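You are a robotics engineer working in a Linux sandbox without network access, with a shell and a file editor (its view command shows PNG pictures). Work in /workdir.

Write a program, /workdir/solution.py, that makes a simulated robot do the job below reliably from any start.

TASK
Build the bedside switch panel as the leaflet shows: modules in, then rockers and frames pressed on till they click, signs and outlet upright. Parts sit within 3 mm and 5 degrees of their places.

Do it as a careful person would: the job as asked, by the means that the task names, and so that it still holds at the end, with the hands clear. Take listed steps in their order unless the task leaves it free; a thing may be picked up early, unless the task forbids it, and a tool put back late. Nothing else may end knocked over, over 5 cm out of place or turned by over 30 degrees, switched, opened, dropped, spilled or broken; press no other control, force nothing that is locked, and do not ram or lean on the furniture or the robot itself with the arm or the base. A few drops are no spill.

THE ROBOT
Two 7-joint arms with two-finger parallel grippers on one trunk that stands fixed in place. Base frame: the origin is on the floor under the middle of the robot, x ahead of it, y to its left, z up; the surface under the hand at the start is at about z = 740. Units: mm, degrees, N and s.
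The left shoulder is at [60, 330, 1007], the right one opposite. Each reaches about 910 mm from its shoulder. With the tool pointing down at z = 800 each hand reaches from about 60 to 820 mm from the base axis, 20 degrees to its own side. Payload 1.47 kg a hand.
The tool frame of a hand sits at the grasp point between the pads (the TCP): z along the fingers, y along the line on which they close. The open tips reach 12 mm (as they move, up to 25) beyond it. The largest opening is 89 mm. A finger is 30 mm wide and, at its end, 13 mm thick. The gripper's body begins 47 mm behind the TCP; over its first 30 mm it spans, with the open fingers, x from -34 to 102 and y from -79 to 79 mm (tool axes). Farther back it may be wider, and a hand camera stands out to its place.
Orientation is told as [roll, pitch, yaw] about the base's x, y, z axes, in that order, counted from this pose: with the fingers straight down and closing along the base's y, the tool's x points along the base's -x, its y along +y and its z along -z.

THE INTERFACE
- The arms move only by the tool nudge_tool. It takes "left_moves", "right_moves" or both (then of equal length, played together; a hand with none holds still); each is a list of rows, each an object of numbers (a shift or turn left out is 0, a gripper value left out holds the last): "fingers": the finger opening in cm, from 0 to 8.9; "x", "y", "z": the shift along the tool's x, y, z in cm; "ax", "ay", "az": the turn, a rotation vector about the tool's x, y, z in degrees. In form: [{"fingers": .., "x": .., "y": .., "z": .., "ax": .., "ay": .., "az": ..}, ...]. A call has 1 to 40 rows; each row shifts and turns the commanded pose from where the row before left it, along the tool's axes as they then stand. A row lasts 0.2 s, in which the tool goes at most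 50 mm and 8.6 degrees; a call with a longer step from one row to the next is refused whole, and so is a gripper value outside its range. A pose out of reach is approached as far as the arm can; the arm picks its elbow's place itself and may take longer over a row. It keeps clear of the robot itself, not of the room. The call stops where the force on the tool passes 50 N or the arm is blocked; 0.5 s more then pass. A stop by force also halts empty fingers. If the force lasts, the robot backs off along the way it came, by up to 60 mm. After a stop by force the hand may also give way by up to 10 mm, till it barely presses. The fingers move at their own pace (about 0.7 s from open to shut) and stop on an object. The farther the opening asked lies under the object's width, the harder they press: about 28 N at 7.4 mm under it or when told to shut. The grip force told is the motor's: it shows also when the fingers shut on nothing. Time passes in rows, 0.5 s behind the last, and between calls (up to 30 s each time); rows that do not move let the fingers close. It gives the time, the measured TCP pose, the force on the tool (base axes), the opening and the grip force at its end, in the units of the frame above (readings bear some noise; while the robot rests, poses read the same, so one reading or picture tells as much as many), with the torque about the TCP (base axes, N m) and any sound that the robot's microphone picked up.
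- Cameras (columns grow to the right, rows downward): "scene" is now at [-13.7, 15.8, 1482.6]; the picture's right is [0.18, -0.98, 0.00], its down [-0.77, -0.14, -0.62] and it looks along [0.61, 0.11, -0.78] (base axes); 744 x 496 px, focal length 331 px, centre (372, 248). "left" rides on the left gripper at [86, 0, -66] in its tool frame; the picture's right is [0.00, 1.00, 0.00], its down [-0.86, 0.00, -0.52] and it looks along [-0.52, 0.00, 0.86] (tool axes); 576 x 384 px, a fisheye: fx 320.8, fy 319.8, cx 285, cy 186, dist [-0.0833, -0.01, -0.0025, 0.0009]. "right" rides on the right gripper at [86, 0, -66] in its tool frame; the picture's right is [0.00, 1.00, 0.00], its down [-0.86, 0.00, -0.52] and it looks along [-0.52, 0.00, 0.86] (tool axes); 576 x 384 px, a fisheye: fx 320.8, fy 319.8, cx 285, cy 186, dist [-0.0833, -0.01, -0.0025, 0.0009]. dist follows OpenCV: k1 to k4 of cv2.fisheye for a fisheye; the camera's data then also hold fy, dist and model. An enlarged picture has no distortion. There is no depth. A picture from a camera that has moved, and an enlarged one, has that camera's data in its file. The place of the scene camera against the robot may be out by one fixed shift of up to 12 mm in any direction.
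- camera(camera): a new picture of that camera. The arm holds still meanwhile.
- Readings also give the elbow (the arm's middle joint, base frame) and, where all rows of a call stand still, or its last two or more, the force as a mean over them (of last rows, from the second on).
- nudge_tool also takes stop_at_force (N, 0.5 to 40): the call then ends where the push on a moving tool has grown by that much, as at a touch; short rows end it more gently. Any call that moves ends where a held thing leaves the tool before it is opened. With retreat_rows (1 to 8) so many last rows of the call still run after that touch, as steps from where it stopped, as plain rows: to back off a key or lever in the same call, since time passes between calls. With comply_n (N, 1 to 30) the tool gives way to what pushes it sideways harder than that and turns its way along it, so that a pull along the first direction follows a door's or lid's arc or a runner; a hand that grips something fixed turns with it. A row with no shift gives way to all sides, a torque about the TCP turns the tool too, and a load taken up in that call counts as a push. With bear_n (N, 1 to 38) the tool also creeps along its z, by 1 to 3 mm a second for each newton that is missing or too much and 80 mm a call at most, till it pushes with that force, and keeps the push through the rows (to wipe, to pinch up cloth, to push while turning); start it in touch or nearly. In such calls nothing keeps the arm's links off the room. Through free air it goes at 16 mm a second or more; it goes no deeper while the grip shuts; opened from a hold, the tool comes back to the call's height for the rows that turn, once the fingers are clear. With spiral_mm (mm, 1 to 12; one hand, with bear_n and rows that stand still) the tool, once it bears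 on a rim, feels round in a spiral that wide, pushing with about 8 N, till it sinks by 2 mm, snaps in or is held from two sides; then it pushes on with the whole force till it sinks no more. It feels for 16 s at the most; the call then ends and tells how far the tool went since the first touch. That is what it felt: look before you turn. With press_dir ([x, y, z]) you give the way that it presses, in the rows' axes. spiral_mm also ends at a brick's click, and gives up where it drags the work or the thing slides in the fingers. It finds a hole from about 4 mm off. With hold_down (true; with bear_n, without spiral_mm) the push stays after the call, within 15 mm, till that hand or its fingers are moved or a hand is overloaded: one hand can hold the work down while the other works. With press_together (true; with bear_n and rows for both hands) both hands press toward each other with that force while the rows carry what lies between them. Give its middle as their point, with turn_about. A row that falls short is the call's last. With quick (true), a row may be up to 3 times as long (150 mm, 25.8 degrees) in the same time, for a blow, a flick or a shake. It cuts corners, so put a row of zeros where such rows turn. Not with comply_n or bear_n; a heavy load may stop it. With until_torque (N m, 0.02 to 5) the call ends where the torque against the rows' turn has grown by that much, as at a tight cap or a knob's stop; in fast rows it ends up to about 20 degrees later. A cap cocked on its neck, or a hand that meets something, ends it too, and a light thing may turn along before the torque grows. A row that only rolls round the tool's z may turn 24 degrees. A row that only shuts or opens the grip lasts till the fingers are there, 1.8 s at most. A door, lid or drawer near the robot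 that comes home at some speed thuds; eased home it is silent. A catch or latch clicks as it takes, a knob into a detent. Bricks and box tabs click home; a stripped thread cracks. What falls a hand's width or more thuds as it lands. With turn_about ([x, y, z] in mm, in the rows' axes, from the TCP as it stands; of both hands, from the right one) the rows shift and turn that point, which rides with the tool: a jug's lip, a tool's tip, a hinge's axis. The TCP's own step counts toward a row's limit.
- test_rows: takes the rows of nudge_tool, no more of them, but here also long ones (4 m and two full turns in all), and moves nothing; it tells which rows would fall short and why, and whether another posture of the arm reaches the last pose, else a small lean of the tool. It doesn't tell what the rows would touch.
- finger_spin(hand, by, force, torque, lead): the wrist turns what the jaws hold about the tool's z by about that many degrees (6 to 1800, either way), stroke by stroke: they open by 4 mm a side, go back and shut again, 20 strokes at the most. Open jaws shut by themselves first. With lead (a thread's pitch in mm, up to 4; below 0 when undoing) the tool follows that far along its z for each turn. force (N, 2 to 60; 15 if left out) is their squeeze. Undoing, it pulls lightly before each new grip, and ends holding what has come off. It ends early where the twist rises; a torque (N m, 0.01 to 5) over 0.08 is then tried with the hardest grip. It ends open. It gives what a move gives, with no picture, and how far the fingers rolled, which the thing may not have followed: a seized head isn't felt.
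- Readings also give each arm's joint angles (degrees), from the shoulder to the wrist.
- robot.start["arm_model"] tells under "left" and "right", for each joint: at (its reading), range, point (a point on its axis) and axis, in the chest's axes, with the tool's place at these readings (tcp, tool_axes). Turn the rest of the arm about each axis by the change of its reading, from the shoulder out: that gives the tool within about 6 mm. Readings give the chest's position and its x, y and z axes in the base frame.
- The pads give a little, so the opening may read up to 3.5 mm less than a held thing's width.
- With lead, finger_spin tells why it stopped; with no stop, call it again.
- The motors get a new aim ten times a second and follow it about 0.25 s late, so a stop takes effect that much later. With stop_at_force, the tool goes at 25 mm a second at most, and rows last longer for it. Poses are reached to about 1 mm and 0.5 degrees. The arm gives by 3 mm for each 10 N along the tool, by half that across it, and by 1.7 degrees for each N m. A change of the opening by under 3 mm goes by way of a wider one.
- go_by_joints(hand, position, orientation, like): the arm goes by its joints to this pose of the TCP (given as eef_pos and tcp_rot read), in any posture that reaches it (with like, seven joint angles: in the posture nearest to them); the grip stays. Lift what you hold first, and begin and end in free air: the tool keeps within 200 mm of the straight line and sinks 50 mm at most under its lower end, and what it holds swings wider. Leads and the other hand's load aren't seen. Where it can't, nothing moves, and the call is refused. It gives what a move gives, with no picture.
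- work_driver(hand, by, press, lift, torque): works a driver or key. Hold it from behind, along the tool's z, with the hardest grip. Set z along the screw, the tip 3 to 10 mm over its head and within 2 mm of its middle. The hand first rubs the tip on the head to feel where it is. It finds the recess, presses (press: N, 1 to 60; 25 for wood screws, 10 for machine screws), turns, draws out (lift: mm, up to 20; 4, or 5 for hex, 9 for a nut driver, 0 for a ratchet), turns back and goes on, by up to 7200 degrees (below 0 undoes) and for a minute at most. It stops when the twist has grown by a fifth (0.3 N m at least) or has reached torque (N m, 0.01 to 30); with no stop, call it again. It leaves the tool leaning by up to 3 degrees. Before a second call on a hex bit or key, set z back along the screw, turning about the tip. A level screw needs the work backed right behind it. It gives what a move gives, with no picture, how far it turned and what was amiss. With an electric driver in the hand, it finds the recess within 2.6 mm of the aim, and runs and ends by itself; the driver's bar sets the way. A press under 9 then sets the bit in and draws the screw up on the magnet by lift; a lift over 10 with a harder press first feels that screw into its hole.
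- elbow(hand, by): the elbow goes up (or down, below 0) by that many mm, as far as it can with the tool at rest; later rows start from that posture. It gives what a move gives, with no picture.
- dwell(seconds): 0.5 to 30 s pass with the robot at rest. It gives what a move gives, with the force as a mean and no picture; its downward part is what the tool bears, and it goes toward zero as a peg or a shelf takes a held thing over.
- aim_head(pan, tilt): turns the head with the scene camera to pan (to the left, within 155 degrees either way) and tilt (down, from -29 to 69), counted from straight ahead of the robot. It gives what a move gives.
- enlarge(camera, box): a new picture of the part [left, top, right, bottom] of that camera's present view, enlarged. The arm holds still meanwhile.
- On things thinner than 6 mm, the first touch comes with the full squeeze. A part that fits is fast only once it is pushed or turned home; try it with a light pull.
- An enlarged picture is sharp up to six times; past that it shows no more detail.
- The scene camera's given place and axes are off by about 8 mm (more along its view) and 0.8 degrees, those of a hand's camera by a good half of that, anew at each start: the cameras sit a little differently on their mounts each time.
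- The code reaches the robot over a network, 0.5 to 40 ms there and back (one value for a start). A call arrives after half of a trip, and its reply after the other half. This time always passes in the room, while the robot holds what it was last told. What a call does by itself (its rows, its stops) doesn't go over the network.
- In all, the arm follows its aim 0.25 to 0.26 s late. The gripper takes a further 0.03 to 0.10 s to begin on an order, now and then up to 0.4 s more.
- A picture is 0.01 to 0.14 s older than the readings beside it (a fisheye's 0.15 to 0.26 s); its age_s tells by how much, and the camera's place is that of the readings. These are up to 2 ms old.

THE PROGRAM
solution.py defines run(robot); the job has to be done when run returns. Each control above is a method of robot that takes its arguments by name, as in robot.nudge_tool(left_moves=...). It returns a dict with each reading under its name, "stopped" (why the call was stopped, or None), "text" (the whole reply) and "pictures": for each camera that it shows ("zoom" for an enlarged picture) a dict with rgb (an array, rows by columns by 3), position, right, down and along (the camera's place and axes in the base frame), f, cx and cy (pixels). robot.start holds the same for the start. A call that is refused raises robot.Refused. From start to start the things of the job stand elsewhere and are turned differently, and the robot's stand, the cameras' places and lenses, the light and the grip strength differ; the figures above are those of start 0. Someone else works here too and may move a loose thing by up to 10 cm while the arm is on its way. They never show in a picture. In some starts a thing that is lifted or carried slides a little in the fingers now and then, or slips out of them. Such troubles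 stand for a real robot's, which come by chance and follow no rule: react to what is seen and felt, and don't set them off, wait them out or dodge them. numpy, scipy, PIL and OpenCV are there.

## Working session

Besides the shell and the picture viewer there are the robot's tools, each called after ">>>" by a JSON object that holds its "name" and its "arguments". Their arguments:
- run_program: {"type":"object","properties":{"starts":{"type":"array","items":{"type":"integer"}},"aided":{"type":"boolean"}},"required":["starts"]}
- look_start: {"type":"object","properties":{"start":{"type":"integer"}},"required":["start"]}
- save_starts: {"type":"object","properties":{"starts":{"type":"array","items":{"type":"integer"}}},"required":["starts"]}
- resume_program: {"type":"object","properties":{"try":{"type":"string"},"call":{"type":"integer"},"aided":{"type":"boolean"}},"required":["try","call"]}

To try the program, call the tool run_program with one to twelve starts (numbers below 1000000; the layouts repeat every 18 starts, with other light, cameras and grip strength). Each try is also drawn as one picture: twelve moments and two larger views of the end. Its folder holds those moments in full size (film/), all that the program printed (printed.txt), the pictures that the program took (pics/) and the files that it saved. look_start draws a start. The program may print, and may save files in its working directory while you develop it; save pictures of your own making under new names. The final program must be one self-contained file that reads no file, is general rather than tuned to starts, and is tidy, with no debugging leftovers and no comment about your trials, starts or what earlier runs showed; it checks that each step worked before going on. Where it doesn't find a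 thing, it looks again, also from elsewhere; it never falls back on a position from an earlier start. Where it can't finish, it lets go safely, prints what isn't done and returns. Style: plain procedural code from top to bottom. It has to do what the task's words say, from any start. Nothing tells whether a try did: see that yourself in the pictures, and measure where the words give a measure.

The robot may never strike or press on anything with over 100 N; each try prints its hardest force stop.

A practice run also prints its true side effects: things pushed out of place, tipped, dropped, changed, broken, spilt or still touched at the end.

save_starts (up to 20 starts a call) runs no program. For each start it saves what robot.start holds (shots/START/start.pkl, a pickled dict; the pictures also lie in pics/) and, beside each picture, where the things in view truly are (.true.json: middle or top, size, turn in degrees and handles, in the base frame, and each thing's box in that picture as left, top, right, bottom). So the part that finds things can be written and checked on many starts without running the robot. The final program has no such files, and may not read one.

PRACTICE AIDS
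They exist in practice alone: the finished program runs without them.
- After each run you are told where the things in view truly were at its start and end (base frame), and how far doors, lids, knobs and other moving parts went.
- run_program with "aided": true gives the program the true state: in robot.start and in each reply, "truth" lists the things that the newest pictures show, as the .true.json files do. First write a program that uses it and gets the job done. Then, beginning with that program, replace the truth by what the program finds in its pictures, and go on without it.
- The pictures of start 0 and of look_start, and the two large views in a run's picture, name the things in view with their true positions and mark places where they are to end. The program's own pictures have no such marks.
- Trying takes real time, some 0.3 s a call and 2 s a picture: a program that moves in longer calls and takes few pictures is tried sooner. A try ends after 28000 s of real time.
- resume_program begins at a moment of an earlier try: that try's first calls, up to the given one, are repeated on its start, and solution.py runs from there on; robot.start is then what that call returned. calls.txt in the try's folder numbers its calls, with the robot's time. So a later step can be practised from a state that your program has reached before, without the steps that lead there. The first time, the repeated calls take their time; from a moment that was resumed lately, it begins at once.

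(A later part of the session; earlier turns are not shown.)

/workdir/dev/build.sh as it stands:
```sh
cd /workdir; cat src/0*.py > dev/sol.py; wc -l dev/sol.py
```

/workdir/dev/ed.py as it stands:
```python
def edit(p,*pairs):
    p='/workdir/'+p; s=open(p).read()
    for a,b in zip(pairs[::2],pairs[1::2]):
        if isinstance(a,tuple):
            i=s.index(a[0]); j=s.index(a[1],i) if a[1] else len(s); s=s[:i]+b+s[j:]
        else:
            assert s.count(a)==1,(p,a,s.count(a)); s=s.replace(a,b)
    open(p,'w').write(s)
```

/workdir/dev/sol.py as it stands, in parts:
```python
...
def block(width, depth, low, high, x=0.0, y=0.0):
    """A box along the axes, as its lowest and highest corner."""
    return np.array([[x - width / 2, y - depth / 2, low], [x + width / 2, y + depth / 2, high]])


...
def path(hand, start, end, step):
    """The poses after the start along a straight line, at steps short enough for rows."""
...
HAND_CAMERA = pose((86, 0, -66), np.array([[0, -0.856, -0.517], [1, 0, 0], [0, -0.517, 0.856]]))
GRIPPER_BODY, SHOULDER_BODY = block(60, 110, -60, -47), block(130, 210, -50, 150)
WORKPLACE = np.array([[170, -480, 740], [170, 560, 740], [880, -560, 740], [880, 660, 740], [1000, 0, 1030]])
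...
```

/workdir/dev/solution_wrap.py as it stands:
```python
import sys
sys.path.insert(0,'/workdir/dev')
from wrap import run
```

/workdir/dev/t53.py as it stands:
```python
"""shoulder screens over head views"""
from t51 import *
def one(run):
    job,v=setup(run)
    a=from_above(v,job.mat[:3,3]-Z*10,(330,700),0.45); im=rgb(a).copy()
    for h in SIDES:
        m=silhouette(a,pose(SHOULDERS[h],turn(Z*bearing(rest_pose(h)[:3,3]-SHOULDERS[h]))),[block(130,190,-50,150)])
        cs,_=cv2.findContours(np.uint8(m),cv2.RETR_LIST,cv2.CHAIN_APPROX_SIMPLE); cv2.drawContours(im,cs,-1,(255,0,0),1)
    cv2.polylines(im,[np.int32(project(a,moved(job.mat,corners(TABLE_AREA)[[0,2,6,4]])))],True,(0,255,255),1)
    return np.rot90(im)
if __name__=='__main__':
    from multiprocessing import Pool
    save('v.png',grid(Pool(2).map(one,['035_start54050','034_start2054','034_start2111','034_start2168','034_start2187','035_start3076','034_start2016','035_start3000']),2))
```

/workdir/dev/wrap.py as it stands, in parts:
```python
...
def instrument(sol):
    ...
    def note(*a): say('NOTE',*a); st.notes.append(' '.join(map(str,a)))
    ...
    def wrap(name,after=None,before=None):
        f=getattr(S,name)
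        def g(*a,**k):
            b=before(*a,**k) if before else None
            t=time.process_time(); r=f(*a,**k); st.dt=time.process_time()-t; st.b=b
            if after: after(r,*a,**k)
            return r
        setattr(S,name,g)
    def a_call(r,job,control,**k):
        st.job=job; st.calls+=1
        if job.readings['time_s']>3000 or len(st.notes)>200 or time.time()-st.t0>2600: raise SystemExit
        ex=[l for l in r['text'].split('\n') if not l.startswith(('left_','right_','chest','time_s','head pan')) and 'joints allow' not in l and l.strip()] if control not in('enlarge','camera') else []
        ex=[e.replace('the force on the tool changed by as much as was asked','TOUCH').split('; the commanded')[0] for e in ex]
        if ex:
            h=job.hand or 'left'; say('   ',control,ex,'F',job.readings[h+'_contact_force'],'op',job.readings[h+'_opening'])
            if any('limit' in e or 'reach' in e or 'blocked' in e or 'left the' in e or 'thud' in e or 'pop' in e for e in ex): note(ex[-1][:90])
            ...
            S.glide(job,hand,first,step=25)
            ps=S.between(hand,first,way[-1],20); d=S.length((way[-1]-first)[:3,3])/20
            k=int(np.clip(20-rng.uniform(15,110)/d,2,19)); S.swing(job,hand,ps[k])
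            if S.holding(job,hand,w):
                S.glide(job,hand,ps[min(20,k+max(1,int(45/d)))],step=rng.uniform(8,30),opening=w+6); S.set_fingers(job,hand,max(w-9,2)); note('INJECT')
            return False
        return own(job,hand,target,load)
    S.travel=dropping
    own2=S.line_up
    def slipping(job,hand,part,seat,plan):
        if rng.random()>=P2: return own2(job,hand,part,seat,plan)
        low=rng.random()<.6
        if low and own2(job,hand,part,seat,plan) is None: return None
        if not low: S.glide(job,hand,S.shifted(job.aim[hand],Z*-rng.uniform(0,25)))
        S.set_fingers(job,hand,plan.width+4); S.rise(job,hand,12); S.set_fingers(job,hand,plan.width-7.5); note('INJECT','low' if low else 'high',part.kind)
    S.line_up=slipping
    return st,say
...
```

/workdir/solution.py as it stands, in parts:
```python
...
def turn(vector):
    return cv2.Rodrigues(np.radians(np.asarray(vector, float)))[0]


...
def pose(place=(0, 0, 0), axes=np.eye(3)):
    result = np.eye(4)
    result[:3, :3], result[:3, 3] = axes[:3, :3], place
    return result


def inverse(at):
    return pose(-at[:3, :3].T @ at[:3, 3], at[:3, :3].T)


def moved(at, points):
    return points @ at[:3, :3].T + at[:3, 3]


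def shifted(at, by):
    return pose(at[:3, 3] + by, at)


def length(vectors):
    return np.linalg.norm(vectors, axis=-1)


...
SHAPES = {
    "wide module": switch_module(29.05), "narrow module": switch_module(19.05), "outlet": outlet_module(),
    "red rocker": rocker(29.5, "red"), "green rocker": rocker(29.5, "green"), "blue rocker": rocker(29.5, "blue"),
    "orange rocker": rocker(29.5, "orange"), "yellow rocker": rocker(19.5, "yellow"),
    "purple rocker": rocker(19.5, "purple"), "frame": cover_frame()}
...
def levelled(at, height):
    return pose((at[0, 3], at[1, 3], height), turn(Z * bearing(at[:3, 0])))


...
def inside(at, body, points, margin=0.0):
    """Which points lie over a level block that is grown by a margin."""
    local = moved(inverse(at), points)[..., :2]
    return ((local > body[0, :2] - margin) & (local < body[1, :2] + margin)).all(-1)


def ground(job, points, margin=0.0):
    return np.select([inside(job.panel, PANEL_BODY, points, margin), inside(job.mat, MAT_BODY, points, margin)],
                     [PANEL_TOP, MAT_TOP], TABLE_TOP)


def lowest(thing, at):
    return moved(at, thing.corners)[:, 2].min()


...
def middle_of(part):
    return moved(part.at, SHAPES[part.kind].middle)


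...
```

View /workdir/pics/v.png

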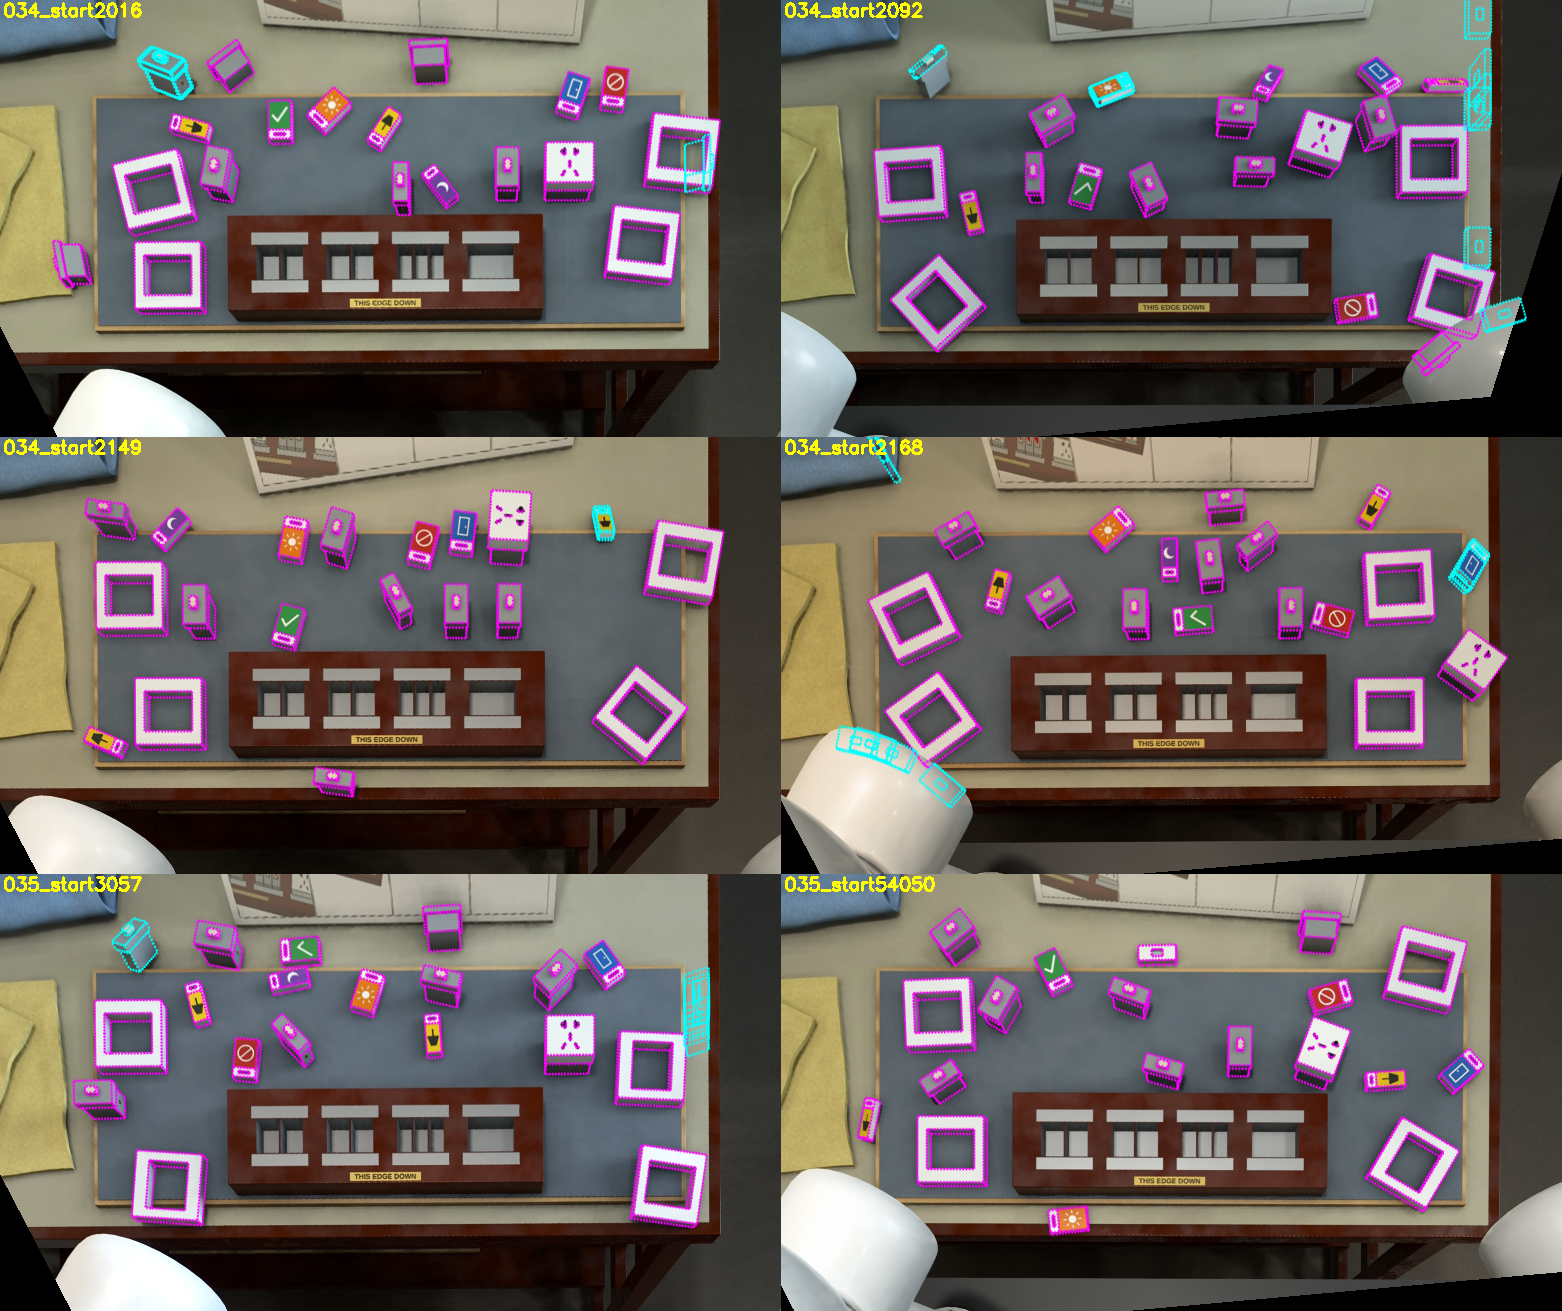

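```bash
cd /workdir; python3 - <<'E'
import sys,glob; sys.path.insert(0,'dev')
from ed import edit
f=lambda k:glob.glob(f'src/{k}*.py')[0]
edit(f('06'),"block(130, 210, -50, 150)","block(170, 200, -55, 150)")
E
sh dev/build.sh; cd dev; sed -i 's/\[block(130,190,-50,150)\]/[SHOULDER_BODY]/; s/\x27035_start3000\x27/\x27034_start2092\x27/' t53.py; python3 t53.py
```

```text
2036 dev/sol.py
```

View /workdir/pics/v.png

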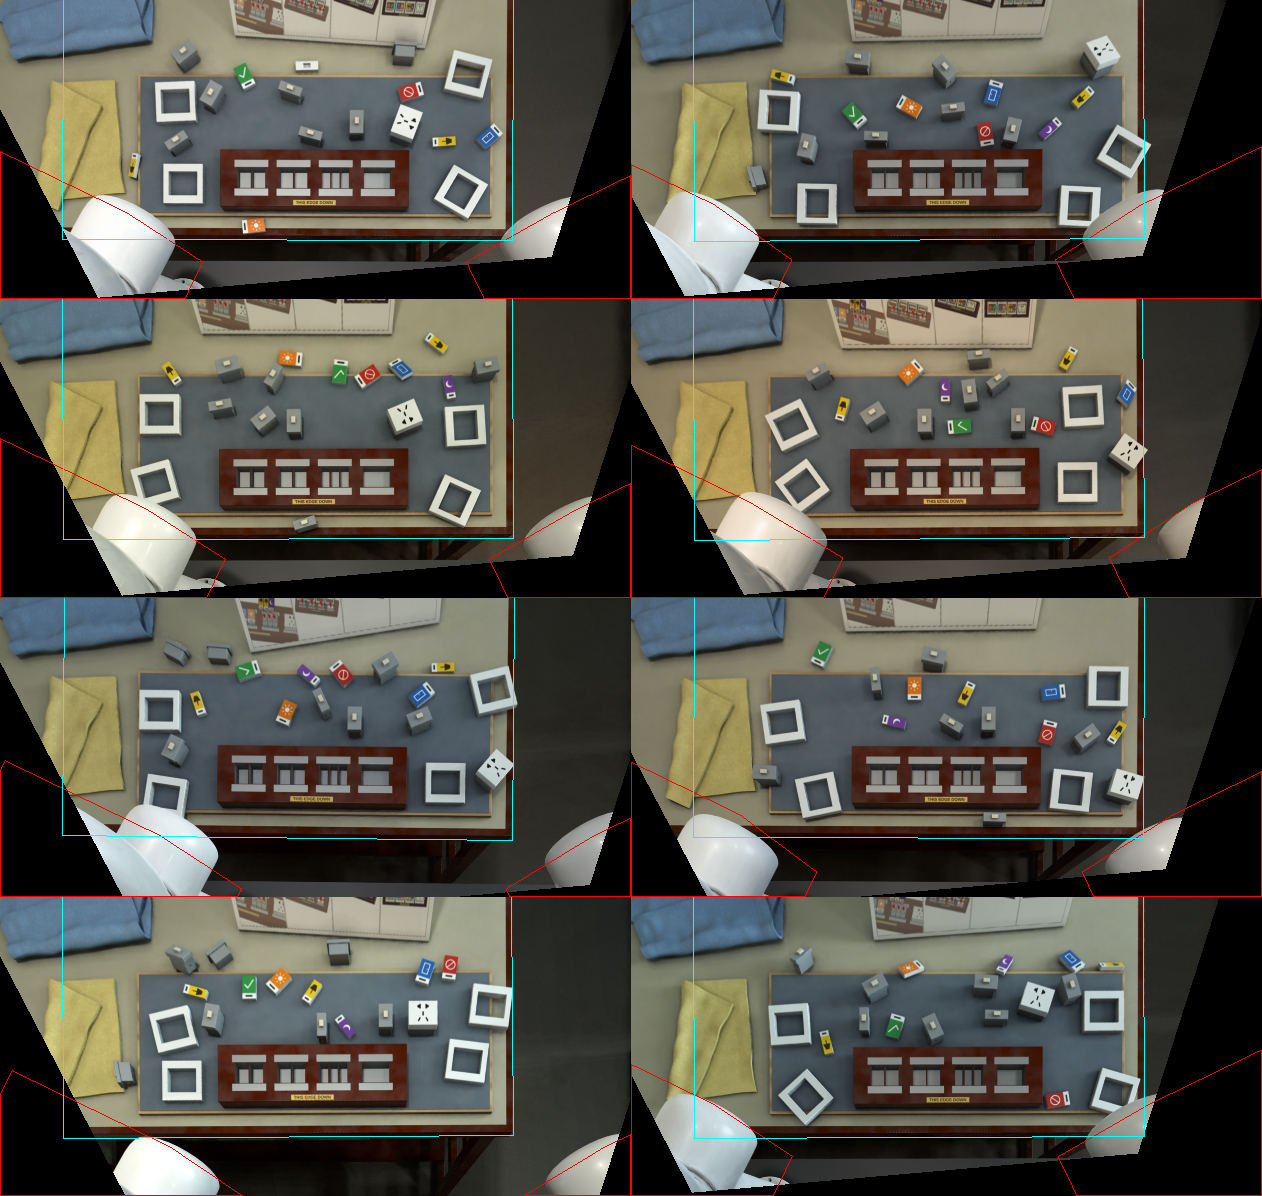

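```bash
cd /workdir; python3 - <<'E'
import sys,glob; sys.path.insert(0,'dev')
from ed import edit
f=lambda k:glob.glob(f'src/{k}*.py')[0]
edit(f('06'),"block(170, 200, -55, 150)","block(120, 250, -50, 110)")
E
sh dev/build.sh; cd dev; python3 t53.py
```

```text
2036 dev/sol.py
```

View /workdir/pics/v.png

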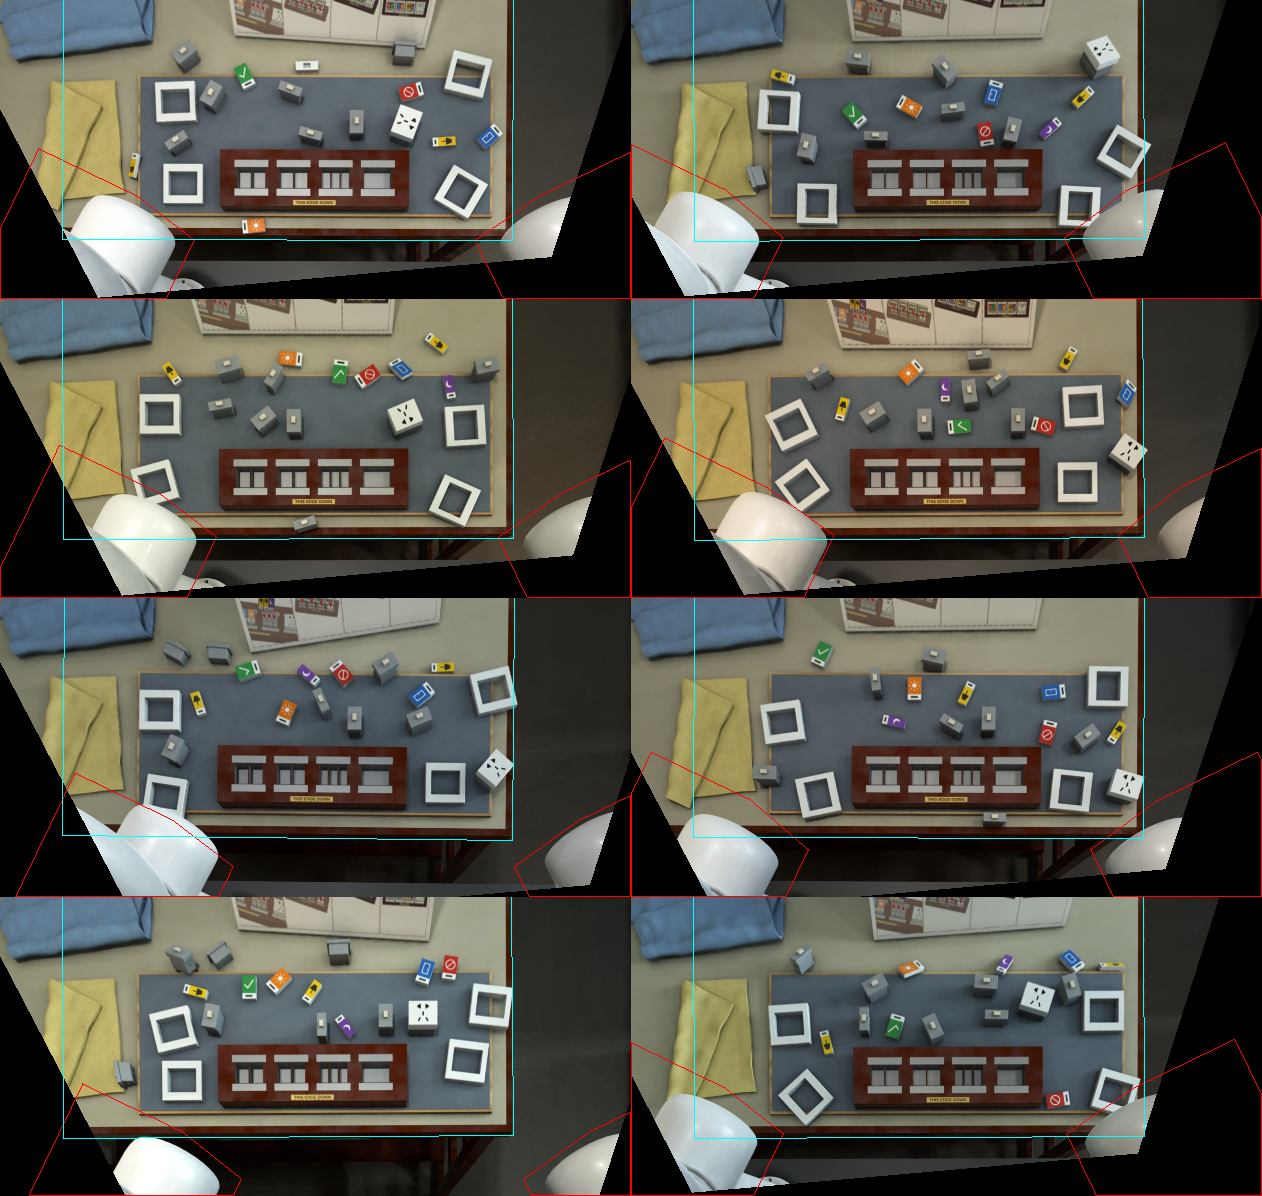

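```bash
cd /workdir/dev; python3 t54.py 034 035 | sed -E "s/\('frame'[^)]*\),? ?//g"
```

```text
034_start2016 n 19/16 off-truth [] missing [] leads 0 edge-on [] mat [ 0.2 82.4]
034_start2035 n 19/16 off-truth [] missing [] leads 0 edge-on [] mat [-0.1 82.5]
034_start2054 n 19/16 off-truth [] missing [] leads 0 edge-on [] mat [ 0.9 82.2]
034_start2073 n 19/16 off-truth [] missing [] leads 0 edge-on [] mat [ 0.5 82.2]
034_start2092 n 18/16 off-truth [] missing ['orange rocker'] leads 6 edge-on ['yellow rocker'] mat [ 0.7 82.6]
034_start2111 n 19/16 off-truth [] missing [] leads 0 edge-on [] mat [ 0.1 81.8]
034_start2130 n 19/16 off-truth [] missing [] leads 0 edge-on [] mat [ 1.  81.9]
034_start2149 n 19/16 off-truth [('narrow module', [-360.0, 166.0, 7.0], 15)] missing [] leads 0 edge-on [] mat [-0.1 82.3]
034_start2168 n 18/16 off-truth [] missing ['blue rocker'] leads 5 edge-on [] mat [-0.2 81.8]
034_start2187 n 19/16 off-truth [] missing [] leads 0 edge-on [] mat [ 0.5 82.2]
034_start2206 n 19/16 off-truth [] missing [] leads 0 edge-on [] mat [ 0.1 82.4]
034_start2225 n 19/16 off-truth [] missing [] leads 0 edge-on ['yellow rocker'] mat [ 0.3 82.3]
035_start3000 n 19/16 off-truth [] missing [] leads 0 edge-on [] mat [ 0.2 82.1]
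035_start3019 n 19/16 off-truth [] missing [] leads 0 edge-on [] mat [ 0.4 82.4]
035_start3038 n 19/16 off-truth [] missing [] leads 0 edge-on [] mat [ 0.2 82.4]
035_start3057 n 18/16 off-truth [] missing ['narrow module'] leads 1 edge-on [] mat [ 0.3 82.2]
035_start3076 n 19/16 off-truth [] missing [] leads 0 edge-on [] mat [ 0.8 82.1]
035_start3095 n 19/16 off-truth [] missing [] leads 0 edge-on ['yellow rocker'] mat [ 0.1 82.3]
035_start54012 n 19/16 off-truth [] missing [] leads 0 edge-on [] mat [ 0.4 82.3]
035_start54031 n 19/16 off-truth [] missing [] leads 0 edge-on [] mat [ 0.5 82.2]
035_start54050 n 19/16 off-truth [] missing [] leads 0 edge-on [] mat [ 0.4 81.9]
035_start54069 n 19/16 off-truth [] missing [] leads 0 edge-on [] mat [-0.  82.4]
035_start54088 n 19/16 off-truth [] missing [] leads 0 edge-on [] mat [ 0.5 82.4]
035_start54107 n 19/16 off-truth [] missing [] leads 0 edge-on ['yellow rocker'] mat [-0.6 82.3]
```

```bash
cd /workdir/dev; python3 t52.py
```

```text
white [5.09 5.11 5.03] 0.8929307482434481
629 red rocker [239.5 541.4 749.9] yaw -0.1 up [ 0.07 -0.04 -1.  ] q0.33 a0.48 [149.86 144.39 113.75] 23s
636 purple rocker [ 99.6 580.9 753.4] yaw 141.4 up [0.6  0.8  0.01] q0.00 a0.83 [95.78 99.44 90.47] 24s
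633 orange rocker [114.3 507.  754.3] yaw -89.6 up [0.4  0.29 0.87] q0.00 a0.49 [21.36 17.06  9.67] 26s
640 purple rocker [134.7 517.7 757.6] yaw 132.3 up [ 0.89 -0.01  0.46] q0.00 a0.98 [7.97 8.36 6.39] 25s
652 purple rocker [162.8 643.8 756.2] yaw 49.2 up [-0.   -0.97 -0.24] q0.00 a0.71 [54.47 49.14 37.14] 22s
659 orange rocker [ 49.4 717.  755.9] yaw 179.5 up [ 0.18 -0.21 -0.96] q0.00 a0.54 [30.06 26.75 17.17] 23s
656 purple rocker [ 28.7 541.4 760.9] yaw 70.4 up [-0.48  0.25 -0.84] q0.00 a0.61 [51.   51.61 45.58] 24s
662 purple rocker [-43.  674.7 758.8] yaw 26.9 up [0.   0.97 0.24] q0.00 a0.95 [56.56 40.17 23.58] 22s
675 purple rocker [-66.5 616.  760.8] yaw 179.2 up [-0.01 -0.57 -0.82] q0.00 a0.61 [16.17 14.81 10.58] 23s
682 purple rocker [115.8 670.8 755.7] yaw -54.8 up [-0.2   0.89 -0.4 ] q0.00 a0.78 [9.03 9.22 7.  ] 25s
678 purple rocker [  6.  750.9 753.7] yaw 16.0 up [ 0.42 -0.91 -0.03] q0.00 a0.81 [54.28 51.36 37.19] 26s
687 purple rocker [ 54.2 742.4 753.4] yaw 52.5 up [ 0.56 -0.83 -0.05] q0.00 a0.79 [61.72 59.28 45.94] 27s
```

```bash
cd /workdir; python3 - <<'E'
import sys,glob; sys.path.insert(0,'dev')
from ed import edit
edit('dev/wrap.py',"time.time()-st.t0>2600","time.time()-st.t0>5200",
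"    own2=S.line_up\n","""    NP=int(open('/workdir/dev/phantoms.txt').read()); own3=S.get_bearings
    def haunted(job):
        r=own3(job)
        if r and NP:
            groups=[[p for p in job.loose if w in p.kind] for w in ('rocker','module','rocker','')]
            for g in groups[:NP]:
                p=g[rng.integers(len(g))]; th=S.SHAPES[p.kind]
                for _ in range(999):
                    q=np.array([rng.uniform(-545,430),rng.uniform(-195,320),0])
                    if abs(q[0])<360 and abs(q[1])<135: continue
                    w=S.moved(job.mat,q); ax=S.turn(Z*rng.uniform(0,360))@S.turn(S.Y*(0 if p.kind=='frame' else rng.choice([0,90,90,180 if 'rocker' in p.kind else 0])))
                    at=S.pose(w-ax@th.middle,ax); at=S.shifted(at,Z*(S.ground(job,w)-S.lowest(th,at)))
                    l=S.moved(S.inverse(S.levelled(job.leaflet,0)),w)
                    if (abs(l[0])>250 or l[1]<-30) and min(S.length(S.middle_of(o)-w) for o in job.loose)>70 and not S.inside(job.panel,S.PANEL_BODY,w,25): break
                p.at,p.sure=at,False; note('PHANTOM',p.kind,q.round())
        return r
    S.get_bearings=haunted
    own2=S.line_up
""")
E
echo 3 > dev/phantoms.txt; cat dev/drop.txt; cp dev/solution_wrap.py solution.py; python3 -c "
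for s in (54050,4000,4007,4013,4016,4020,4008,4010,4012,4001,4002,4004): print(s,s%18,end='; ')"
```

```text
0 0
54050 14; 4000 4; 4007 11; 4013 17; 4016 2; 4020 6; 4008 12; 4010 14; 4012 16; 4001 5; 4002 6; 4004 8; 
```

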